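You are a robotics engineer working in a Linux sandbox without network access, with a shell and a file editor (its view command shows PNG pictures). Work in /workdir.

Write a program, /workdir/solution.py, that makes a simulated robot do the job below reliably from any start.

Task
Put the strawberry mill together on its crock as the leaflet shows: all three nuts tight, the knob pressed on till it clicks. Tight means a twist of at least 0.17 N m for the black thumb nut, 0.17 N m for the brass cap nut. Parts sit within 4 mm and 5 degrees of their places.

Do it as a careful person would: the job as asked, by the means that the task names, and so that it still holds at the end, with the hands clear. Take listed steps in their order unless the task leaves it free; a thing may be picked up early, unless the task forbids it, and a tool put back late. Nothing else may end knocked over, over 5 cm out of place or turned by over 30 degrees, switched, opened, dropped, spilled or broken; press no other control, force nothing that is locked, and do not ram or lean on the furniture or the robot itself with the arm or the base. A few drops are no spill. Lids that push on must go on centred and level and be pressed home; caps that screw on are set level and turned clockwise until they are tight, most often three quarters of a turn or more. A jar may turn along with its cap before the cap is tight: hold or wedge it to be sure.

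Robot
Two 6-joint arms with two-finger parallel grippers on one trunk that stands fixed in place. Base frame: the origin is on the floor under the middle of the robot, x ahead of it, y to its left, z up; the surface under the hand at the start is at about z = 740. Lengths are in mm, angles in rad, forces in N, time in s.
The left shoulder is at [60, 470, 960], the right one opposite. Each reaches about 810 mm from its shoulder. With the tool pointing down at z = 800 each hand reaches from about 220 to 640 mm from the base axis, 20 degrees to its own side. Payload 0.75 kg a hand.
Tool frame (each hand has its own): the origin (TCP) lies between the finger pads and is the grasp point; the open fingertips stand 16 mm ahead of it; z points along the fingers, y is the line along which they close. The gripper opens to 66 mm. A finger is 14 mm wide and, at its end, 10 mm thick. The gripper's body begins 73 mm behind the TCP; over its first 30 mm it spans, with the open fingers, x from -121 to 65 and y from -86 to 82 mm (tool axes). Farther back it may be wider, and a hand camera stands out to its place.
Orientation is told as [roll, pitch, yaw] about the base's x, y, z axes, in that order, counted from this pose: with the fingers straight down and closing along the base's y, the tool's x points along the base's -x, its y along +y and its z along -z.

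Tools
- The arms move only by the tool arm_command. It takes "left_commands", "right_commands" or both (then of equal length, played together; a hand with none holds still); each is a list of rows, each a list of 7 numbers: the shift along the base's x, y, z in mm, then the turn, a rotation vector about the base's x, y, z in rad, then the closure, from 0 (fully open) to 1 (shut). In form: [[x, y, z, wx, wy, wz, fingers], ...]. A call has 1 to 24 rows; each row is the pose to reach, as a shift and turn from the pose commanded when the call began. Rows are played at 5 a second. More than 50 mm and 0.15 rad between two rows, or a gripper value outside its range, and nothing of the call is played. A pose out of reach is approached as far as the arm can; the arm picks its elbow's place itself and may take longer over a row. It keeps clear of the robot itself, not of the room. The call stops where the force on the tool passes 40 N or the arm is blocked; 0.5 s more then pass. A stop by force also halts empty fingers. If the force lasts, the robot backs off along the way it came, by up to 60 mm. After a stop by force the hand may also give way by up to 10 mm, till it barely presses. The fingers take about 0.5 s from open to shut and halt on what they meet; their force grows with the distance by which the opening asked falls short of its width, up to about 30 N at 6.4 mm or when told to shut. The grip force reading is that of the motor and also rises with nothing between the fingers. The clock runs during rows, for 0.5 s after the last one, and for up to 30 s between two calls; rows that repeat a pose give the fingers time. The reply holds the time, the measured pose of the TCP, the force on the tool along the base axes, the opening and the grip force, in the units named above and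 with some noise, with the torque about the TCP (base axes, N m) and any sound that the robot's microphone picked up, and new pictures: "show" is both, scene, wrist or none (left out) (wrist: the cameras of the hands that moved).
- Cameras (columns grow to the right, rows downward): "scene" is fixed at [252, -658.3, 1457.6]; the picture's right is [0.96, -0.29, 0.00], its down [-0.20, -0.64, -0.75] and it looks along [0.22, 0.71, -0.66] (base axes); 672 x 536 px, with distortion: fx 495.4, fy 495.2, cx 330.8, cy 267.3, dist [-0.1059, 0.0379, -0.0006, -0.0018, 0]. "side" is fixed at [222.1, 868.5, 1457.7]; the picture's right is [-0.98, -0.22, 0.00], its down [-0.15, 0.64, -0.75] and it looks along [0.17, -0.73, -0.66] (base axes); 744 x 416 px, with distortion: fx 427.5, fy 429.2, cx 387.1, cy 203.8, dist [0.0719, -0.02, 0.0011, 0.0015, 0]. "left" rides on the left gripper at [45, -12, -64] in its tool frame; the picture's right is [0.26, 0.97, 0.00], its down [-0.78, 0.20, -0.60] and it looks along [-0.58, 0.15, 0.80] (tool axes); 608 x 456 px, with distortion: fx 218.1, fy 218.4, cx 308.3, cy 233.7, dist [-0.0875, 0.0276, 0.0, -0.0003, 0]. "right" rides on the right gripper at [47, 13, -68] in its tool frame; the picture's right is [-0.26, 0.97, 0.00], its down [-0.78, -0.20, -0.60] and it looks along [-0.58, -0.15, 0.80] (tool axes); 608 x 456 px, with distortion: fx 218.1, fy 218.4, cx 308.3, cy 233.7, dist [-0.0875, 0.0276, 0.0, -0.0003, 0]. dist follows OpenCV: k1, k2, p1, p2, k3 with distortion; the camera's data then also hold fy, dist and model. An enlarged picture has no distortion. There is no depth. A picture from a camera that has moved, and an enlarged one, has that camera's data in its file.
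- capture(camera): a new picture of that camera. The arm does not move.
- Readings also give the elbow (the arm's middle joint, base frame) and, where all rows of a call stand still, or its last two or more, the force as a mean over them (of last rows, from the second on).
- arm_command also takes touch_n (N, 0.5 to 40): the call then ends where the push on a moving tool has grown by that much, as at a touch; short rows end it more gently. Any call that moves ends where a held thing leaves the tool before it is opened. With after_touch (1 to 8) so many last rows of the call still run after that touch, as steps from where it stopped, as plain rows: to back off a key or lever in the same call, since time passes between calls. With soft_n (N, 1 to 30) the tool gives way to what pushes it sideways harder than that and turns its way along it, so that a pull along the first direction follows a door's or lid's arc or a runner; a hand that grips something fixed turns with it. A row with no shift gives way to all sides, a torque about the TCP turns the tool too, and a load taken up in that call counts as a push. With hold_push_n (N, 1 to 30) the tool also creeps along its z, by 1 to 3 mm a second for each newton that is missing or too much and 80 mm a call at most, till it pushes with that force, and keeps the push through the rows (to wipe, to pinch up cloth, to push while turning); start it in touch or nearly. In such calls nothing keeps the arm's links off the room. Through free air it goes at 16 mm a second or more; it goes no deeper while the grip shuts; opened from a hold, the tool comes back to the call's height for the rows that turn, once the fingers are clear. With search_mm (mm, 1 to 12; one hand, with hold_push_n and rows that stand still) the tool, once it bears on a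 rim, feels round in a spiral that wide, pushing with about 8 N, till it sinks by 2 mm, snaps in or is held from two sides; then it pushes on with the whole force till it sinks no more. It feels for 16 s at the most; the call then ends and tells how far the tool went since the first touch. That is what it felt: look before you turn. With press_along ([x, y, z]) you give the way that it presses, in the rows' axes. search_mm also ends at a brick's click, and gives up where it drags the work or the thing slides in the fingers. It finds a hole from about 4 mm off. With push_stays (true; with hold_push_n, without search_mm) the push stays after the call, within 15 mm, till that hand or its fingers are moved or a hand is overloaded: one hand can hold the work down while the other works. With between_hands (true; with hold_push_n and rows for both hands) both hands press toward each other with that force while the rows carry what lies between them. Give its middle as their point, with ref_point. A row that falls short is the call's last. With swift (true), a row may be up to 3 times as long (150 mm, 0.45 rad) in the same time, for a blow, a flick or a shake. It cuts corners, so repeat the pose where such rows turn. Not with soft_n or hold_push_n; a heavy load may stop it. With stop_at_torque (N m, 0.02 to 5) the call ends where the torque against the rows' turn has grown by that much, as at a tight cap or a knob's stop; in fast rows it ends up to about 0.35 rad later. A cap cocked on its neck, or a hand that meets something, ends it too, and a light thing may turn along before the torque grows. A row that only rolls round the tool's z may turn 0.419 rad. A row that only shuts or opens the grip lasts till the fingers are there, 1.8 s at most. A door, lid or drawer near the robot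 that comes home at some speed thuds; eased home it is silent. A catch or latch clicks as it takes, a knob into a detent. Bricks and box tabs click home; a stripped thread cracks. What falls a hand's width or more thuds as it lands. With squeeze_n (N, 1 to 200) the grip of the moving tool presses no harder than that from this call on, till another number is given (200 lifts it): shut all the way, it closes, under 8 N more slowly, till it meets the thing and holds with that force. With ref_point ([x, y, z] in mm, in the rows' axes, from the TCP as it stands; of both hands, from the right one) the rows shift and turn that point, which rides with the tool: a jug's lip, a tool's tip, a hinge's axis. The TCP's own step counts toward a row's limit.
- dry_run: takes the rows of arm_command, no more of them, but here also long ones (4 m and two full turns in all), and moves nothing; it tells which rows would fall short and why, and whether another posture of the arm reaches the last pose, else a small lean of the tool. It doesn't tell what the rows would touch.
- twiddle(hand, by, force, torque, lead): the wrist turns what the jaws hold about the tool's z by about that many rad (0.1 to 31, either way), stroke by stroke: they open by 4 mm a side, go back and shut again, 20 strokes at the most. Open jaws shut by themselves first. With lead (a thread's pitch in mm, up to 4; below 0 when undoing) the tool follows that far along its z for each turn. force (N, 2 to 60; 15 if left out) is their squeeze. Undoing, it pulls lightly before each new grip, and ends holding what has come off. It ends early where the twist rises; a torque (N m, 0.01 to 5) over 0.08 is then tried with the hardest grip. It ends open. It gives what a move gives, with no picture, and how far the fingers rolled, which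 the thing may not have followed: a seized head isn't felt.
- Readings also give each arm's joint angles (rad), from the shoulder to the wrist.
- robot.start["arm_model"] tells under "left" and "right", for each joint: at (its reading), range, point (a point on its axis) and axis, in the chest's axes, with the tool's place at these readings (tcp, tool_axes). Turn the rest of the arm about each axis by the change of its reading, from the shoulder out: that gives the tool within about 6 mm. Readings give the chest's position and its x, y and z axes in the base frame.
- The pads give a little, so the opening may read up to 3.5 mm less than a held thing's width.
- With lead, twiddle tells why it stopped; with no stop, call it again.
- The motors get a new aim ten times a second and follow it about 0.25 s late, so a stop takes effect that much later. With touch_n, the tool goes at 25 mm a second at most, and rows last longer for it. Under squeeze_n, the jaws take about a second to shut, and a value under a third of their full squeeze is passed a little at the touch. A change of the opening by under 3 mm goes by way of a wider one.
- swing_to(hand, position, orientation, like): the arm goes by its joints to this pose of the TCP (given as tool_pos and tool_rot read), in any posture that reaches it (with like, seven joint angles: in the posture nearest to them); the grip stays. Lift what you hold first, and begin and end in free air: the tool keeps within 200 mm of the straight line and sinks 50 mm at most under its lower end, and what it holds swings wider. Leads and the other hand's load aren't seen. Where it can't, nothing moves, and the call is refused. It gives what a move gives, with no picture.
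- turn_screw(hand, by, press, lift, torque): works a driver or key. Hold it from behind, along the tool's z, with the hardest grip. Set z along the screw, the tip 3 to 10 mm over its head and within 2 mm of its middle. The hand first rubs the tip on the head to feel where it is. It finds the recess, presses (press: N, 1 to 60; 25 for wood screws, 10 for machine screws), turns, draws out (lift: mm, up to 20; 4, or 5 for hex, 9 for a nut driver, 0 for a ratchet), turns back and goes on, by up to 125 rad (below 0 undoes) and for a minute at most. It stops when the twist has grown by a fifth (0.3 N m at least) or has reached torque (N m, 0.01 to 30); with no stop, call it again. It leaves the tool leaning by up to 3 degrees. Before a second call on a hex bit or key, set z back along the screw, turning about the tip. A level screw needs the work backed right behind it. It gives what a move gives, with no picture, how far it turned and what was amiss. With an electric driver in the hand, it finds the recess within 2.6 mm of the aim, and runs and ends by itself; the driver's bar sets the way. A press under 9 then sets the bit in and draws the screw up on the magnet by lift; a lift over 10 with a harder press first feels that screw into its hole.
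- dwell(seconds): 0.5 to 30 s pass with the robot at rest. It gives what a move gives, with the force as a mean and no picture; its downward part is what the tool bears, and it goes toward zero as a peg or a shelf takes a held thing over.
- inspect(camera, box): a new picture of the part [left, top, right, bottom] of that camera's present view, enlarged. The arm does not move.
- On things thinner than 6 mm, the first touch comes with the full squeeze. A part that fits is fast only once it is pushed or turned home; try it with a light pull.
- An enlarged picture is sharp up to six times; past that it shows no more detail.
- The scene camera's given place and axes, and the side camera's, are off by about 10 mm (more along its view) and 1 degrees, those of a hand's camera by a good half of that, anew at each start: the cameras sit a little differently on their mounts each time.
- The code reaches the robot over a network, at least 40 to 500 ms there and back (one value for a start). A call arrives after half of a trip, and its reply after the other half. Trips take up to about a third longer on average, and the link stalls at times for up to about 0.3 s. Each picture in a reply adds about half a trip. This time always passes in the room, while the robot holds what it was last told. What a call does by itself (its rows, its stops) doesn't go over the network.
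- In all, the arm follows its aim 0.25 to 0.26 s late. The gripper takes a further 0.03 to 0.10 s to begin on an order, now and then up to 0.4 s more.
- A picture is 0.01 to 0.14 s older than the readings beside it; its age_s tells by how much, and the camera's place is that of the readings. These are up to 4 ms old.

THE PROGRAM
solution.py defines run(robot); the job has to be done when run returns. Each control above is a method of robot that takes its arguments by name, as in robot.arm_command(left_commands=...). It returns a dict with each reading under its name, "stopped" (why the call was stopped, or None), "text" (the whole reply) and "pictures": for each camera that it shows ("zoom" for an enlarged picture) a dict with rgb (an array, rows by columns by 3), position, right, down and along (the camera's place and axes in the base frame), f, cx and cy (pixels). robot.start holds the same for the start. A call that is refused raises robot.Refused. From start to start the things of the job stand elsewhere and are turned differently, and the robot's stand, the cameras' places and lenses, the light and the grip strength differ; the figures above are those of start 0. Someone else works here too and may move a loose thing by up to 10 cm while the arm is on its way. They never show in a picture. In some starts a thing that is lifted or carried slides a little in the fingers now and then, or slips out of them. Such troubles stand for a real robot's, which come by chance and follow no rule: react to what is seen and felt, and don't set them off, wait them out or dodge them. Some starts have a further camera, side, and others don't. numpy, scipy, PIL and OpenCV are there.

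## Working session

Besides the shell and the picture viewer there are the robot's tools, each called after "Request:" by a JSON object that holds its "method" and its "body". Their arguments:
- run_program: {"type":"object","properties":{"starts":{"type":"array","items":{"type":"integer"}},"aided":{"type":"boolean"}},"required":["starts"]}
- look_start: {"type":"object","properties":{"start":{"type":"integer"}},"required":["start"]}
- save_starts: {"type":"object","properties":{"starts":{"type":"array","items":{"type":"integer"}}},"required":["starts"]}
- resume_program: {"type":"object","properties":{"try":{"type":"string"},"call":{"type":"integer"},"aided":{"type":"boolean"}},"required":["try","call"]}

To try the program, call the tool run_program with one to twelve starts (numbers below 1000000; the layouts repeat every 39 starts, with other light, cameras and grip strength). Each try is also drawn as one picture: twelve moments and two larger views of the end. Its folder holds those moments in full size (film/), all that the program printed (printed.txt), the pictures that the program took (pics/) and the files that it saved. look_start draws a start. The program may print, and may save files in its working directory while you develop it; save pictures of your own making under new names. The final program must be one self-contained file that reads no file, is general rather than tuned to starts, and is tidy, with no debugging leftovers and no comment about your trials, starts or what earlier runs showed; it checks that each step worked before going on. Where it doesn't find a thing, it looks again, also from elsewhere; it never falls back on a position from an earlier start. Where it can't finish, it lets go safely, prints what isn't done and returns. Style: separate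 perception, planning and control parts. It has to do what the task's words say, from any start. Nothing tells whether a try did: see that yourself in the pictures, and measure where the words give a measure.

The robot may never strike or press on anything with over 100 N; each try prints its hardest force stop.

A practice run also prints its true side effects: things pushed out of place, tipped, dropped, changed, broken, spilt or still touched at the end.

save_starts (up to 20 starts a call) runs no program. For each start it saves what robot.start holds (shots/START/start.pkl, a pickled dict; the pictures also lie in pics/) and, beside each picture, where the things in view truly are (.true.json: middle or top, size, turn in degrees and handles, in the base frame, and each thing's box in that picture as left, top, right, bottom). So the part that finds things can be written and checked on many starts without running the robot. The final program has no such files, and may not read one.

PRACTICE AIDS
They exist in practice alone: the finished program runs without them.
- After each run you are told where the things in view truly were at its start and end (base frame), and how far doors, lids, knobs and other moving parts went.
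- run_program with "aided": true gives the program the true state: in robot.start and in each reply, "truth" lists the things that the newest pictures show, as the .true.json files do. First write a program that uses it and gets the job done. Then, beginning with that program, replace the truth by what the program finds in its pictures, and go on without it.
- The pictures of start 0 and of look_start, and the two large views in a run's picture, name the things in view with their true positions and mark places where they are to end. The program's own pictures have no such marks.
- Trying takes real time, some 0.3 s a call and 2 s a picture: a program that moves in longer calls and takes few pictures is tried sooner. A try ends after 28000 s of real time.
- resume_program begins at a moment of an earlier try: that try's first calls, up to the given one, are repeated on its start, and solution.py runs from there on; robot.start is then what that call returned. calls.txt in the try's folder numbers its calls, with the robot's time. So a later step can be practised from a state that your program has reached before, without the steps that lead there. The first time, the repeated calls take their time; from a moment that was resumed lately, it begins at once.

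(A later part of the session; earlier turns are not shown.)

```bash
cd /workdir; cat src/20_fit.py src/30_kinematics.py src/32_calibrate.py
```

```text
# =============================================================================
# Perception
# =============================================================================

class Picture:
    """One camera picture, with the pose at which the camera is taken to be."""

    def __init__(self, data, frame=None):
        self.rgb = np.asarray(data['rgb'])
        self.height, self.width = self.rgb.shape[:2]
        self.focal = np.array([data['f'], data.get('fy', data['f'])], float)
        self.centre = np.array([data['cx'], data['cy']], float)
        self.distortion = np.array(data['dist'], float) if 'dist' in data else None
        axes = np.column_stack([data['right'], data['down'], data['along']])
        self.told = pose(data['position'], Rotation.from_matrix(axes).as_matrix())
        self.frame = self.told if frame is None else frame
        self._tones = {}

    @property
    def eye(self):
        return self.frame[:3, 3]

    def project(self, points):
        """Pixels of points; those behind the camera land far outside the picture."""
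        local = (np.asarray(points, float) - self.eye) @ self.frame[:3, :3]
        depth = local[..., 2]
        x, y = local[..., 0] / np.maximum(depth, 1e-3), local[..., 1] / np.maximum(depth, 1e-3)
        if self.distortion is not None:
            k1, k2, p1, p2 = self.distortion[:4]
            r2 = np.minimum(x * x + y * y, 4.0)
            gain = 1 + k1 * r2 + k2 * r2 * r2
            x, y = (x * gain + 2 * p1 * x * y + p2 * (r2 + 2 * x * x),
                    y * gain + p1 * (r2 + 2 * y * y) + 2 * p2 * x * y)
        pixels = np.stack([x, y], -1) * self.focal + self.centre
        return np.where(depth[..., None] > 1, np.clip(pixels, -1e4, 1e4), -1e4)

    def rays(self, pixels):
        flat = (np.asarray(pixels, float).reshape(-1, 1, 2) - self.centre) / self.focal
        if self.distortion is not None:
            flat = cv2.undistortPointsIter(flat, np.eye(3), self.distortion, None, None,
                                           (cv2.TERM_CRITERIA_COUNT, 30, 0))
        flat = flat.reshape(-1, 2)
        return unit(np.c_[flat, np.ones(len(flat))] @ self.frame[:3, :3].T)

    def shows(self, pixels, margin=2):
        return ((pixels >= margin) & (pixels <= (self.width - 1 - margin, self.height - 1 - margin))).all(-1)

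    def pixels_per_mm(self, point):
        return self.focal[0] / max((point - self.eye) @ self.frame[:3, 2], 20.0)

    def tones(self, blur):
        """Brightness and two colour contrasts, on a scale that is fair to dark things."""
        if blur not in self._tones:
            r, g, b = cv2.split(np.log(cv2.GaussianBlur(self.rgb.astype(np.float32), (0, 0), blur) + 30))
            self._tones[blur] = cv2.merge([(r + g + b) / 3, 0.9 * (r - b), 0.9 * (r - g)])
        return self._tones[blur]

    def sample(self, image, pixels):
        pixels = pixels.astype(np.float32)
        return cv2.remap(image, pixels[..., 0], pixels[..., 1], cv2.INTER_LINEAR, borderMode=cv2.BORDER_REPLICATE)


class Body:
    """A shape at a pose."""

    def __init__(self, shape, frame):
        self.shape, self.frame = shape, frame

    def hides(self, points, eye):
        back = inverse(self.frame)
        return self.shape.hides(carry(back, points), carry(back, eye))

    def distances(self, points, most):
        """How far the points are from the surface, up to a limit."""
        tree, local = self.shape.surface(), carry(inverse(self.frame), points)
        near = np.all((local > tree.mins - most) & (local < tree.maxes + most), axis=1)
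        found = np.full(len(points), float(most))
        found[near] = np.minimum(tree.query(local[near], distance_upper_bound=most)[0], most)
        return found

    def moved(self, move):
        return Body(self.shape, move @ self.frame)

    @property
    def middle(self):
        return carry(self.frame, self.shape.middle)


def visible_edges(picture, bodies, blockers=(), limit=500):
    """Samples of the bodies' edges that the picture should show."""
    found = []
    for body in bodies:
        rows = body.shape.edges_from(carry(inverse(body.frame), picture.eye))
        found.append(np.c_[carry(body.frame, rows[:, :3]), rows[:, 3:6] @ body.frame[:3, :3].T, rows[:, 6:]])
    found = np.vstack(found)
    found = found[picture.shows(picture.project(found[:, :3]), 3)]
    found = found[np.abs(np.sum(unit(found[:, :3] - picture.eye) * found[:, 3:6], 1)) < 0.97]
    found = thinned(found, 2 * limit)
    for body in [*blockers, *bodies]:
        found = found[~body.hides(found[:, :3], picture.eye)]
    return thinned(found, limit)


def thinned(rows, limit):
    return rows if len(rows) <= limit else rows[np.linspace(0, len(rows) - 1, limit).astype(int)]


def pixel_normals(picture, edges):
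    pixels = picture.project(edges[:, :3])
    along = unit(picture.project(edges[:, :3] + 0.1 * edges[:, 3:6]) - pixels)
    return pixels, np.c_[-along[:, 1], along[:, 0]]


EDGE_HALF = 0.035


def agreement(change, cues):
    """1 where a change of colour goes the cue's way, 0 where it goes against it."""
    return np.clip(0.6 + np.sum(change * cues, -1) / 0.06, 0, 1) + 0.3 * ~np.any(cues, axis=-1)


def edges_across(picture, pixels, normals, cues, reach, blur, most=6):
    """Edges met along each normal: their offsets in pixels and their clearness from 0 to 1."""
    step = max(0.5, blur / 2)
    count = int(reach / step) + 3
    offsets = np.arange(-count, count + 1) * step
    line = pixels[:, None] + offsets[None, :, None] * normals[:, None]
    aside = np.c_[normals[:, 1], -normals[:, 0]][:, None] * 1.6 * blur
    left, middle, right = (picture.sample(picture.tones(blur), line + k * aside) for k in (-1, 0, 1))
    change = np.gradient((left + middle + right) / 3, step, axis=1) * blur * 2.5
    slope = np.linalg.norm(change, axis=2)
    askew = np.linalg.norm(right - left, axis=2) / 3.2 * 2.5
    a, b, c = slope[:, :-2], slope[:, 1:-1], slope[:, 2:]
    strength = np.maximum(b - 1.5 * askew[:, 1:-1], 0)
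    clearness = strength ** 2 / (strength ** 2 + EDGE_HALF ** 2) * (0.7 + 0.3 * strength / (strength + 0.2))
    clearness *= agreement(change[:, 1:-1], cue_vectors(cues)[:, None])
    clearness *= (b >= a) & (b > c) & picture.shows(line[:, 1:-1], 1)
    place = offsets[1:-1] + step * 0.5 * (a - c) / np.minimum(a - 2 * b + c, -1e-9) * (clearness > 0)
    best = np.argsort(-clearness, axis=1)[:, :most]
    return np.take_along_axis(place, best, 1), np.take_along_axis(clearness, best, 1)


class EdgeEvidence:
    """The edges found in one picture near the predicted edges of some bodies."""

    def __init__(self, picture, bodies, blockers, centre, reach_mm, limit):
        edges = visible_edges(picture, bodies, blockers, limit)
        self.points, self.weights, self.count = edges[:, :3], edges[:, 6], len(edges)
        if self.count < 8:
            return
        depth = np.maximum((self.points - picture.eye) @ picture.frame[:3, 2], 20)
        self.scale = picture.focal[0] / depth
        reach = float(np.clip(reach_mm * np.median(self.scale), 3, 60))
        blur = 0.8 if reach < 9 else 1.3 if reach < 22 else 2.2
        pixels, normals = pixel_normals(picture, edges)
        self.offsets, self.clearness = edges_across(picture, pixels, normals, edges[:, 7], reach, blur)
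        gradient = np.column_stack([np.sum((picture.project(self.points + 0.05 * axis) - pixels) * normals, 1) / 0.05
                                    for axis in np.eye(3)])
        self.jacobian = np.c_[gradient, np.cross(self.points - centre, gradient)]

    def pull(self, move, spread_mm):
        """For a trial move: each sample's miss in pixels, its support and its spread in pixels."""
        spread = np.maximum(spread_mm * self.scale, 0.7)
        miss = self.offsets - (self.jacobian @ move)[:, None]
        near = self.clearness * np.exp(-0.5 * (miss / spread[:, None]) ** 2)
        total = near.sum(1)
        return (near * miss).sum(1) / (total + 1e-9), near.max(1), spread


class Fit:
    """The outcome of fitting: the move that was found and how well the edges agree."""

    def __init__(self, move, score, count, information, centre):
        self.move, self.score, self.count = move, score, count
        self.information, self.centre = information, centre


def refine(views, bodies, centre, prior, reach, finest=0.15, limit=400, start=None):
    """Move the bodies together till their edges lie on the pictures' edges.

    views holds (picture, blocking bodies); prior is the 6 x 6 information matrix
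    of the move, a shift and a turn about centre.
    """
    total = np.zeros(6) if start is None else np.array(start, float)
    reaches = [reach]
    while reaches[-1] > 5 * finest:
        reaches.append(reaches[-1] / 2.2)
    score, count, information = 0.0, 0, prior
    for reach in reaches + reaches[-1:]:
        move = move_about(centre, total)
        moved = [b.moved(move) for b in bodies]
        evidence = [EdgeEvidence(p, moved, blockers, centre + total[:3], reach, limit) for p, blockers in views]
        evidence = [e for e in evidence if e.count >= 8]
        if not evidence:
            return Fit(move, 0.0, 0, 0 * prior, centre)
        step = np.zeros(6)
        for spread in np.geomspace(reach / 2, max(reach / 4.5, finest), 7):
            information, push = prior.copy(), -prior @ (total + step)
            for e in evidence:
                miss, support, pixels = e.pull(step, spread)
                weight = e.weights * support / (support + 0.15) / pixels ** 2 * min(1.0, 80 / e.count)
                information += e.jacobian.T @ (e.jacobian * weight[:, None])
                push += e.jacobian.T @ (weight * miss)
            step += np.linalg.solve(information, push)
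        total = np.r_[total[:3] + step[:3], turn_of(turn(step[3:]) @ turn(total[3:]))]
        count = sum(e.count for e in evidence)
        score = (sum(e.weights @ e.pull(step, 1.5 * finest)[1] for e in evidence)
                 / sum(e.weights.sum() for e in evidence))
    return Fit(move_about(centre, total), float(score), count, information - prior, centre + total[:3])


def loosely(shift, tilt, yaw=None, axis=UP):
    """Information matrix for a move of about this shift, tilt of the axis and turn about it."""
    along = np.outer(axis, axis)
    information = np.zeros((6, 6))
    information[:3, :3] = np.diag(np.ones(3) / np.square(shift))
    information[3:, 3:] = (np.eye(3) - along) / tilt ** 2 + along / (yaw or tilt) ** 2
    return information


class EdgeMaps:
    """How well each pixel of a shrunk picture suits an edge of a given cue and direction."""

    def __init__(self, picture, shrink, span):
        tones = picture.tones(0.8)
        if shrink > 1:
            tones = cv2.resize(tones, None, fx=1 / shrink, fy=1 / shrink, interpolation=cv2.INTER_AREA)
        self.gx, self.gy = (cv2.Sobel(tones, cv2.CV_32F, *order) / 4 for order in ((1, 0), (0, 1)))
        xx, yy, xy = (self.gx * self.gx).sum(2), (self.gy * self.gy).sum(2), (self.gx * self.gy).sum(2)
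        energy = np.hypot(xx - yy, 2 * xy)
        self.angle = 0.5 * np.arctan2(2 * xy, xx - yy)
        self.clearness = energy / (energy + (2.2 * EDGE_HALF) ** 2)
        self.span, self.made = span, {}

    def windows(self, cue, direction):
        """Indexed by row and column, the square of the map around that pixel."""
        key = (abs(cue), (direction + 8 * (cue < 0)) % (16 if cue else 8))
        if key not in self.made:
            angle = key[1] * np.pi / 8
            match = self.clearness * np.exp(-0.5 * (wrap(self.angle - angle, np.pi) / (14 * DEG)) ** 2)
            match = match * agreement(self.gx * np.cos(angle) + self.gy * np.sin(angle), CUES[key[0]])
            wide = cv2.dilate(match.astype(np.float32), np.ones((3, 3), np.uint8))
            wide = cv2.GaussianBlur(wide, (0, 0), 1.0) - cv2.blur(wide, (21, 21)) * 0.5
            self.made[key] = np.lib.stride_tricks.sliding_window_view(
                np.pad(wide, (self.span, self.span + 2)), (2 * self.span + 1,) * 2)
        return self.made[key]


def spaced(limit, step, period=None):
    """Values from -limit to limit, or right round if that covers the period."""
    if period and 2 * limit >= period:
        count = int(np.ceil(period / step))
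        return wrap(np.arange(count) * period / count, period)
    count = int(limit / step + 0.6)
    return np.arange(-count, count + 1) * step


class Doubt:
    """How far a thing may be from where it is expected: across and along the view, tilted and turned."""

    def __init__(self, shift, depth=3.0, tilt=0.4 * DEG, yaw=3 * DEG):
        self.shift, self.depth, self.tilt, self.yaw = shift, depth, tilt, yaw


def trial_moves(picture, bodies, blockers, centre, doubt, size, grain):
    """The turns and depths worth trying, each with the edges that would then be seen."""
    axis, sight = bodies[0].frame[:3, 2], centre - picture.eye
    step = 2.5 * grain / size
    tilts = [(a, b, 0) for a, b in itertools.product(spaced(doubt.tilt, 2 * step), repeat=2)
             if np.hypot(a, b) < doubt.tilt + step]
    shown, edges = None, None
    for yaw in spaced(doubt.yaw, step, bodies[0].shape.period) if bodies[0].shape.period else [0]:
        if shown is None or abs(yaw - shown) > 12 * DEG:
            shown, move = yaw, move_about(centre, np.r_[0, 0, 0, axis * yaw])
            edges = visible_edges(picture, [b.moved(move) for b in bodies], blockers, 140)
        for tilt, depth in itertools.product(tilts, spaced(doubt.depth, step * norm(sight))):
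            lean = move_about(centre, np.r_[unit(sight) * depth, bodies[0].frame[:3, :3] @ tilt])
            rest = lean @ move_about(centre, np.r_[0, 0, 0, axis * (yaw - shown)])
            if len(edges) >= 12:
                yield rest @ move, np.c_[carry(rest, edges[:, :3]), edges[:, 3:6] @ rest[:3, :3].T, edges[:, 6:]]


def search(picture, trials, centre, reach, grain, keep):
    """Slide each trial's edges across the picture; give the moves that match best."""
    shrink = max(1, int(grain * picture.pixels_per_mm(centre)))
    span = int(np.ceil(reach * picture.pixels_per_mm(centre) / shrink))
    maps = EdgeMaps(picture, shrink, span)
    middle, found = picture.project(centre), []
    for move, edges in trials:
        pixels, normals = pixel_normals(picture, edges)
        directions = np.round(np.arctan2(normals[:, 1], normals[:, 0]) / (np.pi / 8)).astype(int)
        scores = np.zeros((2 * span + 1,) * 2, np.float32)
        for k in np.flatnonzero(picture.shows(pixels)):
            column, row = ((pixels[k] + 0.5) / shrink).astype(int)
            scores += np.float32(edges[k, 6]) * maps.windows(int(edges[k, 7]), directions[k])[row, column]
        scores /= edges[:, 6].sum()
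        peaks = np.argwhere(scores == cv2.dilate(scores, np.ones((5, 5), np.uint8)))
        found += [(scores[v, u], u, v, move) for v, u in peaks[np.argsort(-scores[tuple(peaks.T)])[:2]]]
    moves = []
    for _, u, v, move in sorted(found, key=lambda f: -f[0])[:keep]:
        ray = picture.rays(middle + shrink * np.array([u - span, v - span]))[0]
        moves.append(turned_about(move, picture.eye, turn_between(centre - picture.eye, ray)))
    return moves


def locate(picture, bodies, blockers, doubt, keep=4):
    """Find some bodies, as one rigid whole, near where they are expected."""
    points = np.vstack([carry(b.frame, b.shape.edges[:, :3]) for b in bodies])
    shown = points[picture.shows(picture.project(points))]
    axis = bodies[0].frame[:3, 2]
    centre = bodies[0].middle
    if doubt.yaw < 10 * DEG and bodies[0].shape.period and len(shown):
        centre = shown.mean(0)
    best = Fit(np.eye(4), 0.0, 0, np.zeros((6, 6)), centre)
    if len(shown) < 12 or not picture.shows(picture.project(centre), -picture.width):
        return best
    size = np.sqrt(np.mean(np.sum((shown - centre) ** 2, 1))) * 1.2
    pixel = 1 / picture.pixels_per_mm(centre)
    grain = max(np.clip(size / 45, 0.4, 1.6), pixel, doubt.shift / 40)
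    prior = loosely(max(doubt.shift, doubt.depth), doubt.tilt / 2, doubt.yaw / 2, axis)
    trials = trial_moves(picture, bodies, blockers, centre, doubt, size, grain)
    for move in search(picture, trials, centre, doubt.shift, grain, keep):
        start = np.r_[carry(move, centre) - centre, turn_of(move)]
        if doubt.yaw > 10 * DEG or doubt.tilt > 10 * DEG:
            lead = move_about(centre, np.r_[0, 0, 0, start[3:] if doubt.tilt > 10 * DEG else axis * (start[3:] @ axis)])
            start = difference(lead, move, centre)
        else:
            lead = np.eye(4)
        fit = refine([(picture, blockers)], [b.moved(lead) for b in bodies], centre, prior,
                     2.5 * grain, max(0.12, 0.4 * pixel), start=start)
        fit.move = fit.move @ lead
        best = max(best, fit, key=lambda f: f.score)
    return best


WRIST_TO_TCP = 200.0
ARM_STRETCH = 596.0     # the most that is asked between shoulder and wrist


class Chain:
    """An arm's six joints, as the robot describes them."""

    def __init__(self, model, chest):
        self.used = [i for i, axis in enumerate(model['axis']) if norm(axis) > 0.5]
        self.axes = unit(np.array(model['axis'])[self.used]) @ chest[:3, :3].T
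        self.points = carry(chest, np.array(model['point'])[self.used])
        self.rest = np.array(model['at'])[self.used]
        self.limits = np.array(model['range'])[self.used]
        self.tool = chest @ pose(model['tcp'], Rotation.from_matrix(np.transpose(model['tool_axes'])).as_matrix())
        self.shoulder = self.points[1]

    def forward(self, joints):
        """The tool's pose, and each joint's axis and a point on it."""
        rotation, shift, axes, points = np.eye(3), np.zeros(3), [], []
        for axis, point, angle in zip(self.axes, self.points, joints - self.rest):
            axes.append(rotation @ axis)
            points.append(rotation @ point + shift)
            rotation = rotation @ turn(axis * angle)
            shift = points[-1] - rotation @ point
        return pose(shift, rotation) @ self.tool, np.array(axes), np.array(points)

    def jacobian(self, joints, centre):
        _, axes, points = self.forward(joints)
        return np.c_[np.cross(axes, centre - points), axes].T

    def solve(self, goal, joints):
        """The joint angles near the given ones that put the tool at goal, or None."""
        for _ in range(30):
            tool, axes, points = self.forward(joints)
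            error = difference(tool, goal, tool[:3, 3])
            if norm(error * (1, 1, 1, 200, 200, 200)) < 0.01:
                return joints
            step = np.linalg.lstsq(np.c_[np.cross(axes, tool[:3, 3] - points), axes].T, error, rcond=1e-7)[0]
            joints = joints + step * min(1.0, 0.4 / np.abs(step).max())
        return None

    def posture(self, goal):
        """Joint angles for a tool pose with the elbow up and the wrist bent down, or None."""
        wrist = goal[:3, 3] - WRIST_TO_TCP * goal[:3, 2] - self.shoulder
        if norm(wrist) > ARM_STRETCH or norm(wrist[:2]) < 120:
            return None
        bend = 2 * np.arccos(norm(wrist) / 606)
        rise = np.arcsin(wrist[2] / norm(wrist))
        joints = np.array([bearing(wrist) * self.axes[0, 2], 1.375 - rise - bend / 2, 0.196 + bend, 0, 1, 0])
        tool, axes, _ = self.forward(joints)
        forearm = axes[3] * np.sign(axes[3] @ wrist)
        joints[4] = np.arccos(np.clip(forearm @ goal[:3, 2], -1, 1))
        joints[3] = turn_of(turn_between(axes[4], np.cross(forearm, goal[:3, 2]))) @ axes[3]
        tool, axes, _ = self.forward(joints)
        joints[5] = turn_of(goal @ inverse(tool)) @ axes[5]
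        joints = self.solve(goal, joints)
        if joints is None or joints[4] < 0.3 or abs(joints[3]) > 2.0:
            return None
        return joints if np.all((joints > self.limits[:, 0] + 0.1) & (joints < self.limits[:, 1] - 0.1)) else None


class Calibration:
    """Where an arm's tool and camera truly are when its motors report a pose.

    The errors are: offset and sag of each joint, the camera's place on its
    mount (shift and turn, in the tool's axes) and the shift of the arm's foot.
    """
    OFFSET, SAG, MOUNT, FOOT = slice(0, 6), slice(6, 12), slice(12, 18), slice(18, 21)
    SPREAD = np.r_[np.array([1, 1, 1, 3, 3, 3, 0.01, 0.5, 0.5, 2, 2, 0.01]) * DEG,
                   12, 12, 12, [0.5 * DEG] * 3, 4, 4, 4]

    def __init__(self, chain):
        self.chain = chain
        self.errors = np.zeros(len(self.SPREAD))
        self.expected, self.firmness = self.errors.copy(), np.diag(self.SPREAD ** -2)
        self.told_mounts = []

    def note_mount(self, read_tool, told_camera):
        self.told_mounts.append(inverse(read_tool) @ told_camera)
        mounts = np.array(self.told_mounts)
        self.told_mount = pose(mounts[:, :3, 3].mean(0), Rotation.from_matrix(mounts[:, :3, :3]).mean().as_matrix())

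    @property
    def mount(self):
        """The camera's pose in the tool's frame."""
        return move_about(self.told_mount[:3, 3], self.errors[self.MOUNT]) @ self.told_mount

    def loads(self, joints):
        """How hard the hand's weight bears on each joint, about 1 at the most."""
        tool, axes, points = self.chain.forward(joints)
        return np.sum(np.cross(tool[:3, 3] - 120 * tool[:3, 2] - points, -UP) * axes, 1) / (500, 500, 300, 200, 200, 200)

    def bend(self, joints):
        return self.errors[self.OFFSET] + self.errors[self.SAG] * self.loads(joints)

    def tool(self, joints):
        return shifted(self.chain.forward(joints + self.bend(joints))[0], self.errors[self.FOOT])

    def joints_for(self, tool, near=None):
        """The joint readings at which the tool truly has this pose, or None."""
        goal = shifted(tool, -self.errors[self.FOOT])
        joints = self.chain.posture(goal) if near is None else self.chain.solve(goal, near)
        return None if joints is None else joints - self.bend(joints)

    def sensitivity(self, joints, centre):
        """How a thing seen at centre seems to move with each of the errors."""
        tool = self.tool(joints)
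        axes, eye = tool[:3, :3], carry(tool, self.mount[:3, 3])
        jacobian = self.chain.jacobian(joints + self.bend(joints), centre - self.errors[self.FOOT])
        return np.hstack([jacobian, jacobian * self.loads(joints), np.vstack([axes, 0 * axes]),
                          np.vstack([-skew(centre - eye) @ axes, axes]), np.eye(6, 3)])


def find_mount(calibration, pictures, gap):
    """Tell from the open fingers, dark in every picture, where the camera sits on the hand."""
    picture = copy.copy(pictures[0])
    lightest = np.max([cv2.cvtColor(p.rgb, cv2.COLOR_RGB2GRAY) for p in pictures], axis=0)
    dark = (lightest < 0.45 * np.median(lightest[:picture.height // 3])).astype(np.uint8)
    distance = np.minimum(cv2.distanceTransform(dark, cv2.DIST_L2, 3) + cv2.distanceTransform(1 - dark, cv2.DIST_L2, 3), 12)
    fingers = fingers_at(np.eye(4), gap)
    outline = np.vstack([carry(f.frame, f.shape.edges[::3, :3]) for f in fingers])
    picture.frame = calibration.told_mount
    best = np.zeros(3)
    for limit, step in ((27, 3), (3, 1)):
        shifts = best + np.array(list(itertools.product(spaced(limit, step), repeat=3)))
        best = shifts[np.argmin(picture.sample(distance, picture.project(outline - shifts[:, None])).mean(1))]
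    views = []
    for picture in map(copy.copy, pictures):
        picture.frame = shifted(calibration.told_mount, best)
        views.append((picture, ()))
    fit = refine(views, fingers, views[0][0].eye, loosely(5, 0.5 * DEG), 1.5, 0.12)
    if fit.score < 0.25:
        return False
    mount = inverse(fit.move) @ views[0][0].frame
    part = calibration.MOUNT
    firmness = blurred(fit.information, 0.25, 0.1 * DEG)
    measured = difference(calibration.told_mount, mount, calibration.told_mount[:3, 3])
    calibration.firmness[part, part] = np.diag(calibration.SPREAD[part] ** -2) + firmness
    calibration.expected[part] = np.linalg.solve(calibration.firmness[part, part], firmness @ measured)
    calibration.errors = calibration.expected.copy()
    return True


def blurred(information, shift, angle):
    """Information after some further noise is added."""
    noise = np.diag([shift ** 2] * 3 + [angle ** 2] * 3)
    return np.linalg.solve(np.eye(6) + information @ noise, information)


class Sighting:
    """A level thing at rest, as one picture from a hand's camera showed it."""

    def __init__(self, calibration, picture, name, frame, fit):
        self.calibration, self.joints, self.name = calibration, picture.joints, name
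        self.seen = inverse(picture.frame) @ frame
        self.centre = carry(inverse(frame), fit.centre)
        self.information = blurred(fit.information / 3, 0.25, 0.1 * DEG)
        self.misfit = 0.0

    @property
    def frame(self):
        return self.calibration.tool(self.joints) @ self.calibration.mount @ self.seen


def adjust(sightings, heights):
    """Fit the arms' errors so that all sightings of a thing agree; give the things' poses."""
    calibrations = list({id(s.calibration): s.calibration for s in sightings}.values())
    things = {s.name: standing(*s.frame[:2, 3], heights[s.name], yaw_of(s.frame)) for s in sightings}
    width = len(Calibration.SPREAD)
    columns = {key: slice(width * k, width * (k + 1)) for k, key in enumerate(calibrations)}
    first = width * len(calibrations)
    columns.update({name: slice(first + 4 * k, first + 4 * k + 4) for k, name in enumerate(things)})
    count = first + 4 * len(things)
    for tolerance in (1e4, 1e3, 100, 30, 20, 20, 20):
        information, push = np.eye(count) * 1e-9, np.zeros(count)
        for c in calibrations:
            information[columns[c], columns[c]] += c.firmness
            push[columns[c]] += c.firmness @ (c.expected - c.errors)
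        for name, frame in things.items():
            height = columns[name].start + 2
            information[height, height] += 1.0
            push[height] += heights[name] - frame[2, 3]
        for s in sightings:
            frame, thing = s.frame, things[s.name]
            if frame[:3, 0] @ thing[:3, 0] < 0:
                thing = thing @ standing(0, 0, 0, np.pi)
            centre = carry(frame, s.centre)
            miss = difference(frame, thing, centre)
            jacobian = np.zeros((6, count))
            jacobian[:, columns[s.calibration]] = s.calibration.sensitivity(s.joints, centre)
            jacobian[:, columns[s.name]] = -np.c_[np.eye(6, 3), np.r_[np.cross(UP, centre - thing[:3, 3]), UP]]
            s.misfit = float(miss @ s.information @ miss)
            weighted = jacobian.T @ s.information / (1 + s.misfit / tolerance)
            information += weighted @ jacobian
            push += weighted @ miss
        step = np.linalg.solve(information, push)
        for c in calibrations:
            c.errors = c.errors + step[columns[c]]
        for name, frame in things.items():
            x, y, z, yaw = step[columns[name]]
            things[name] = pose(frame[:3, 3] + (x, y, z), about_z(yaw) @ frame[:3, :3])
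    return things
```

```bash
cd /workdir; cat src/40_plan.py src/50_arm.py src/60_job.py
```

```text
# =============================================================================
# Planning
# =============================================================================

TABLE = 740.0
TIP = 16.0              # how far the fingertips stand ahead of the TCP
FULL_GAP = 66.0
HOVER = 45.0            # how far from a grasp the hand stops to look


class World:
    """Where everything stands."""

    def __init__(self):
        self.things = {}    # name -> Body; a held part is not among them

    def put(self, name, frame):
        self.things[name] = Body(SHAPES[name], frame)

    def frame(self, name):
        return self.things[name].frame

    def others(self, *names):
        return [body for name, body in self.things.items() if name not in names]

    def clearance(self, cloud, without=(), most=20.0):
        """The least room left around some points, each with a radius."""
        points, radii = cloud[:, :3], cloud[:, 3]
        low, high, least = points.min(0), points.max(0), min(most, np.min(points[:, 2] - radii) - TABLE)
        for body in self.others(*without):
            tree = body.shape.surface()
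            centre = carry(body.frame, (tree.mins + tree.maxes) / 2)
            if norm(centre - np.clip(centre, low, high)) < norm(tree.maxes - tree.mins) / 2 + most:
                least = min(least, np.min(body.distances(points, most + 8) - radii))
        return least


def box_cloud(low, high, spacing):
    axes = [np.linspace(a, b, int((b - a) / spacing) + 2) for a, b in zip(low, high)]
    points = np.stack(np.meshgrid(*axes), -1).reshape(-1, 3)
    return points[np.any((points == low) | (points == high), axis=1)]


def with_radius(points, radius):
    return np.c_[points, np.broadcast_to(radius, len(points))]


def finger_cloud(shape):
    fine, coarse = shape.cloud(2.5), shape.cloud(6.0)
    return np.vstack([with_radius(fine[fine[:, 2] > -8], 0.4), with_radius(coarse[coarse[:, 2] <= -8], 2.0)])


FINGER_CLOUDS = {side: finger_cloud(shape) for side, shape in FINGERS.items()}
PALM_CLOUD = with_radius(np.vstack([box_cloud((-26, -86, -105), (26, 86, -73), 10),
                                    box_cloud((-121, -25, -115), (-26, 25, -73), 10),
                                    box_cloud((26, -32, -105), (65, 32, -66), 10),
                                    box_cloud((-32, -32, -230), (32, 32, -105), 16)]), 5.0)


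def placed(frame, cloud):
    return np.c_[carry(frame, cloud[:, :3]), cloud[:, 3]]


def hand_cloud(gap):
    return np.vstack([PALM_CLOUD] + [cloud + (0, side * gap / 2, 0, 0) for side, cloud in FINGER_CLOUDS.items()])


def part_cloud(name):
    shape = SHAPES[name]
    return with_radius(shape.cloud(max(3.0, 5 * shape.spacing)), 0.0)


def pointing(yaw, lean, sway=0.0):
    """The tool's axes when it leans out along a compass direction, its camera on the inner side."""
    return about_z(yaw) @ turn([sway, -lean, 0]) @ FINGERS_DOWN


class Grasp:
    """A way to hold a part: the tool's pose in the part's frame, and the part's width there."""

    def __init__(self, centre, yaw, lean, width, bite, cost=0.0, pad=2.5):
        axes = pointing(yaw, lean)
        lift = bite * (np.cos(lean) - 1) + 5 * abs(np.sin(lean))
        self.tool = pose(np.array(centre) + max(lift, 0) * UP - axes @ (pad, 0, TIP - bite), axes)
        self.width, self.lean, self.cost = width, lean, cost + 2.0 * lean ** 2


def grasps_of(name, upright=False):
    """The ways to hold a part that stands as it does in the mill."""
    around, both = np.arange(24) * 15 * DEG, (0, np.pi)
    leans = [0.0] if upright else np.array([0, 12, 24, 35, 45]) * DEG
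    either = np.array([0, 12, 24, 35, 45, -12, -24]) * DEG
    if name == 'crock':
        return [Grasp((k * 91, 0, 102), yaw, lean, 43.8, 9) for k in (1, -1) for yaw in both for lean in either]
    if name == 'hopper':
        return [Grasp(62.85 * heading(at) + 47 * UP, at + yaw + np.pi / 2, lean, 10.3, 6, abs(np.cos(at)))
                for at in around if abs(np.cos(at)) < 0.8 for yaw in both for lean in either]
    if name == 'bar':
        return [Grasp((0, 0, 3), yaw, lean, 26, 7) for yaw in both for lean in either]
    if name == 'crank':
        return [Grasp((26, 0, 4.5), yaw, lean, 19.5, 3) for yaw in both for lean in either]
    height, width, bite = dict(sieve=(12, 11, 7), paddle=(42, 12, 10), nut=(9, 25, 6), cap=(11, 23, 6),
                               knob=(22, 22, 10))[name.split()[-1]]
    return [Grasp((0, 0, height), yaw, lean, width, bite, pad=2.5 * np.sin(lean)) for yaw in around for lean in leans]


def strain(arm, joints):
    """How awkward a posture is."""
    wrist = carry(arm.chain.forward(joints)[0], (0, 0, -WRIST_TO_TCP))
    return (max(0.0, norm(wrist - arm.shoulder) - 540) ** 2 / 4000 + 0.5 * joints[3] ** 2
            + 0.05 * joints[5] ** 2 + 3 * max(0.0, 0.7 - joints[4]) ** 2)


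class Station:
    """A pose at which an arm can open or shut its fingers on a part."""

    def __init__(self, arm, tool, above, opening, cost):
        self.arm, self.tool, self.above, self.opening, self.cost = arm, tool, above, opening, cost


class Planner:
    """Chooses grasps, places and ways through the room."""

    def __init__(self, world, arms):
        self.world, self.arms = world, arms

    def station(self, arm, name, frame, grasp, rise=None):
        """Check a grasp on a part at frame.  The hand comes along its fingers, or straight down from rise."""
        tool = frame @ grasp.tool
        above = tool @ pose((0, 0, -HOVER)) if rise is None else shifted(tool, rise * UP)
        postures = []
        for stop in (tool, above, shifted(tool, 25 * UP)):
            postures.append(arm.calibration.joints_for(stop))
            if postures[-1] is None:
                return None
        best, part = None, Body(SHAPES[name], frame)
        for extra in (22, 14, 8, 5):
            opening = min(grasp.width + extra, FULL_GAP)
            cloud = placed(tool, hand_cloud(opening))
            room = np.min(part.distances(cloud[:, :3], 12) - cloud[:, 3])
            around = self.world.clearance(cloud, [name])
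            if min(room, around) < 0.3:
                continue
            beside = self.world.clearance(cloud + (0, 0, 4, 0), [name])
            cost = 0.3 * max(0.0, 4.5 - beside) ** 2 + (4 / extra) ** 2
            if best is None or cost < best.cost:
                best = Station(arm, tool, above, opening, cost)
            if beside > 4.5:
                break
        if best is not None:
            best.cost += max(strain(arm, joints) for joints in postures)
        return best

    def transfer(self, name, goals, rise, upright=False, arms=None):
        """The best way to bring a part to one of the goals in one go: (cost, grasp, pick, place, goal), or None."""
        best = None
        for arm in arms or self.arms:
            places = {}
            for grasp in sorted(grasps_of(name, upright), key=lambda g: g.cost):
                if best and grasp.cost > best[0]:
                    break
                pick = self.station(arm, name, self.world.frame(name), grasp)
                for goal in goals if pick else ():
                    key = np.round(goal @ grasp.tool + 1e-4, 2).tobytes()
                    if key not in places:
                        places[key] = self.station(arm, name, goal, grasp, rise)
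                    if places[key] and (not best or grasp.cost + pick.cost + places[key].cost < best[0]):
                        best = grasp.cost + pick.cost + places[key].cost, grasp, pick, places[key], goal
        return best

    def route(self, arm, goal):
        """Joint waypoints to a tool pose: up, across and down, no higher than need be.  None if there are none."""
        cloud = hand_cloud(arm.gap)
        if arm.held:
            cloud = np.vstack([cloud, placed(arm.grip, part_cloud(arm.held))])

        def room(joints):
            return self.world.clearance(placed(arm.calibration.tool(joints), cloud), most=16)

        def raised(tool, height):
            for inward in (0, 20, 40, 70) if height > 40 else (0,):
                pull = inward * unit((arm.shoulder - tool[:3, 3]) * (1, 1, 0))
                joints = arm.calibration.joints_for(shifted(tool, height * UP + pull))
                if joints is not None:
                    return joints
            return None

        def passable(a, b, ends):
            span = difference(arm.calibration.tool(a), arm.calibration.tool(b), arm.calibration.tool(a)[:3, 3])
            length = norm(span[:3]) + 150 * np.abs(a - b).max()
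            shares = np.linspace(0, 1, int(length / 18) + 2)
            for share in shares[np.argsort(np.abs(shares - 0.5))]:
                allowed = min(14, ends[0] + 0.2 * share * length, ends[1] + 0.2 * (1 - share) * length)
                if room(a + share * (b - a)) < allowed - 1:
                    return False
            return True

        end = arm.calibration.joints_for(goal)
        if end is None:
            return None
        rooms = room(arm.joints), room(end)
        for up, down in sorted(itertools.product((0, 25, 60, 100, 150, 200), repeat=2), key=sum):
            first, last = raised(arm.tool, up) if up else arm.joints, raised(goal, down) if down else end
            if (first is not None and last is not None
                    and passable(first, last, (14 if up else rooms[0], 14 if down else rooms[1]))
                    and (not up or passable(arm.joints, first, (rooms[0], min(14, rooms[0]))))
                    and (not down or passable(last, end, (min(14, rooms[1]), rooms[1])))):
                return [first] * bool(up) + [last] * bool(down) + [end]
        return None

    def viewpoint(self, arm, point, distance=170.0, lean=10 * DEG, sway=0.0, roll=0.0):
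        """A free tool pose from which the camera sees a point beyond the fingertips, or None."""
        for back, extra in itertools.product((0, 40, 80), np.arange(0, 60, 5) * DEG):
            axes = pointing(bearing(point - arm.shoulder), lean + extra, sway) @ about_z(-roll)
            tool = pose(point - axes @ (-10, arm.calibration.mount[1, 3], distance + back), axes)
            if arm.calibration.joints_for(tool) is not None and self.world.clearance(placed(tool, hand_cloud(FULL_GAP))) > 15:
                return tool
        return None


# =============================================================================
# Control
# =============================================================================

STIFFNESS = np.array([43, 265, 227, 10.4, 37, 10.4])        # of the joints, N m per rad
FRICTION_BAND = np.array([6, 14, 8, 3, 3.5, 4.5]) * 1e-3    # how far a joint trails its aim
DROOP = np.array([0, 22, 11, 0, 0, 0]) * 1e-3               # how far it hangs below its aim


class Link:
    """The robot, and its latest readings."""

    def __init__(self, robot):
        self.robot = robot
        self.readings = dict(robot.start)

    def call(self, control, **arguments):
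        reply = getattr(self.robot, control)(**arguments)
        self.readings.update(reply)
        return reply


class Arm:
    """One arm, moved joint by joint so that friction and softness are allowed for."""

    def __init__(self, link, side):
        self.link, self.side = link, side
        start = link.robot.start
        chest = pose(start['chest position'], Rotation.from_matrix(np.transpose(start['chest axes'])).as_matrix())
        self.chain = Chain(start['arm_model'][side], chest)
        self.calibration = Calibration(self.chain)
        self.lens = Picture(start['pictures'][side])
        self.calibration.note_mount(self.read_tool, self.lens.told)
        self.shoulder = self.chain.shoulder
        self.lead = np.zeros(6)     # how far each joint's aim runs ahead of it
        self.closure = 0.0
        self.held, self.grip = None, None   # the part in the fingers, and its pose in the tool's frame
        self.take_readings()

    def reading(self, name):
        return np.array(self.link.readings[f'{self.side}_{name}'])

    @property
    def read_tool(self):
        return pose(self.reading('tool_pos'), Rotation.from_euler('xyz', self.reading('tool_rot')).as_matrix() @ FINGERS_DOWN)

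    @property
    def tool(self):
        return self.calibration.tool(self.joints)

    @property
    def gap(self):
        return float(self.reading('finger_gap'))

    def take_readings(self, read_tool=None):
        coarse = self.reading('joint angles')[self.chain.used]
        exact = self.chain.solve(self.read_tool if read_tool is None else read_tool, coarse)
        self.joints = coarse if exact is None else exact

    def photograph(self, points=None):
        """A picture from the hand's camera, enlarged to some points if they are given."""
        if points is None:
            picture = Picture(self.link.call('capture', camera=self.side)['pictures'][self.side])
        else:
            self.lens.frame = self.tool @ self.calibration.mount
            size = np.array([self.lens.width, self.lens.height])
            pixels = np.clip(self.lens.project(points), 0, size)
            half = np.maximum(np.ptp(pixels, axis=0) / 2 + 6, size / 12)
            middle = np.clip((pixels.min(0) + pixels.max(0)) / 2, size / 12, size - size / 12)
            box = [int(v) for v in np.r_[np.maximum(middle - half, 0), np.minimum(middle + half, size)]]
            picture = Picture(self.link.call('inspect', camera=self.side, box=box)['pictures']['zoom'])
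        self.calibration.note_mount(self.read_tool, picture.told)
        self.take_readings(picture.told @ inverse(self.calibration.told_mount))
        picture.joints, picture.frame = self.joints, self.tool @ self.calibration.mount
        return picture

    def send(self, changes, free=True, step=40.0, **options):
        """Change the joints' aims by each of the given amounts in turn; True unless the robot stopped.

        A row moves the tool by step mm at the most, and the motion starts and ends gently.
        """
        start, before = self.joints - DROOP + self.lead, self.joints
        corners = start + np.vstack([np.zeros(6), changes])
        path = np.vstack([corners[:1]] + [np.linspace(a, b, int(np.abs(a - b).max() / 0.05) + 2)[1:]
                                          for a, b in zip(corners, corners[1:])])
        frames = [self.chain.forward(joints)[0] for joints in path]
        legs = [difference(a, b, a[:3, 3]) for a, b in zip(frames, frames[1:])]
        covered = np.cumsum([0] + [max(norm(d[:3]), norm(d[3:]) * min(step / 0.135, 300), 1e-6) for d in legs])
        marks = [0.0]
        while marks[-1] < covered[-1]:
            marks.append(marks[-1] + min(step, 10 + 0.8 * marks[-1], 1.5 + 0.55 * (covered[-1] - marks[-1])))
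        aims = [self.chain.forward(np.array([np.interp(mark, covered, column) for column in path.T]))[0] for mark in marks]
        for first in range(0, len(aims) - 1, 24):
            base = aims[first]
            rows = [[*map(float, difference(base, aim, base[:3, 3])), self.closure] for aim in aims[first + 1:first + 25]]
            reply = self.link.call('arm_command', **{f'{self.side}_commands': rows}, **options)
            if reply['stopped']:
                break
        self.take_readings()
        self.lead = self.lead + changes[-1] - (self.joints - before)
        if reply['stopped']:
            self.lead = np.zeros(6)
        elif free:
            self.lead = np.clip(self.lead, -1.3 * FRICTION_BAND, 1.3 * FRICTION_BAND)
        return not reply['stopped']

    def follow(self, waypoints, **options):
        """Go through some joint readings, with the aims leading by the friction's band."""
        changes, lead, last = [], self.lead, self.joints
        for joints in waypoints:
            lead = np.where(np.abs(joints - last) > 4e-4, np.sign(joints - last) * FRICTION_BAND, lead)
            changes.append(joints - self.joints + lead - self.lead)
            last = joints
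        return self.send(changes, **options)

    def line(self, goal):
        """Joint readings along the straight way to a tool pose, or None."""
        tool, joints, waypoints = self.tool, self.joints, []
        way = difference(tool, goal, tool[:3, 3])
        count = int(max(norm(way[:3]) / 30, norm(way[3:]) / 0.12)) + 1
        for k in range(count):
            joints = self.calibration.joints_for(move_about(tool[:3, 3], way * (k + 1) / count) @ tool, joints)
            if joints is None:
                return None
            waypoints.append(joints)
        return waypoints

    def glide(self, goal, **options):
        waypoints = self.line(goal)
        return waypoints is not None and self.follow(waypoints, **options)

    def settle(self, goal, point=None, within=0.4, height=1.5, tries=6):
        """Bring the tool to a pose, and a point that rides with it very near its place.

        The big joints stick, so the wrist alone makes up the last millimetres.
        """
        point = np.array([0, 0, 12.0]) if point is None else point
        wrist = (0, 0, -WRIST_TO_TCP)
        for _ in range(tries):
            tool = self.tool
            centre = carry(tool, point)
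            error = difference(tool, goal, centre)
            if norm(carry(goal, wrist)[:2] - carry(tool, wrist)[:2]) > 3 + within or abs(error[2]) > height:
                self.glide(goal, step=15)
            elif norm(error[:2]) > within or abs(error[5]) > 0.25 * DEG + within / 100:
                weights = np.array([1, 1, 0.2, 10, 10, 100])
                jacobian = self.chain.jacobian(self.joints, centre)[:, 3:] * weights[:, None]
                self.follow([self.joints + np.r_[0, 0, 0, np.linalg.lstsq(jacobian, error * weights, rcond=None)[0]]])
            else:
                return True
        return False

    def lead_for(self, force, centre):
        """How far the aims must run ahead of the joints to push with a force at centre."""
        return self.chain.jacobian(self.joints, centre)[:3].T @ force / 1000 / STIFFNESS

    def push(self, force, centre, step=6.0):
        lead = self.lead_for(force, centre)
        return self.send([lead + FRICTION_BAND * np.tanh(2 * lead / FRICTION_BAND) - self.lead], free=False, step=step)

    def ease(self):
        """Stop pushing on whatever the tool touches."""
        return self.send([np.clip(self.lead, -0.6 * FRICTION_BAND, 0.6 * FRICTION_BAND) - self.lead], step=10)

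    def set_gap(self, gap, **options):
        self.closure = float(np.clip(1 - gap / FULL_GAP, 0, 1))
        self.send([np.zeros(6)], free=False, **options)


# =============================================================================
# The job
# =============================================================================

class Setback(Exception):
    """A step did not go as planned."""


class Workshop:
    """The two arms in their world, and the skills that all steps share."""

    def __init__(self, robot):
        self.link = Link(robot)
        self.left, self.right = self.arms = [Arm(self.link, side) for side in ('left', 'right')]
        self.world = World()
        self.planner = Planner(self.world, self.arms)

    def other(self, arm):
        return self.right if arm is self.left else self.left

    def travel(self, arm, goal):
        waypoints = self.planner.route(arm, goal)
        if waypoints is None:
            raise Setback('there is no free way for the hand')
        for joints in waypoints:
            if not arm.follow([joints]):
                raise Setback('the hand met something on its way')

    def park(self, arm):
        outward = 0.1 * np.sign(arm.shoulder[1])
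        rest = pose(arm.shoulder + 260 * heading(outward) + 50 * UP, pointing(outward, 0.1))
        if norm(arm.tool[:3, 3] - rest[:3, 3]) > 40:
            self.travel(arm, rest)

    def sight(self, arm, bodies, doubt, blockers=()):
        """Take a close picture of some bodies and find them in it."""
        points = np.vstack([carry(b.frame, b.shape.edges[::5, :3]) for b in bodies])
        picture = arm.photograph(np.vstack([points + way for way in np.vstack([np.eye(3), -np.eye(3)]) * doubt.shift]))
        fit = locate(picture, bodies, fingers_at(arm.tool, arm.gap) + list(blockers), doubt)
        fit.picture = picture
        return fit
```

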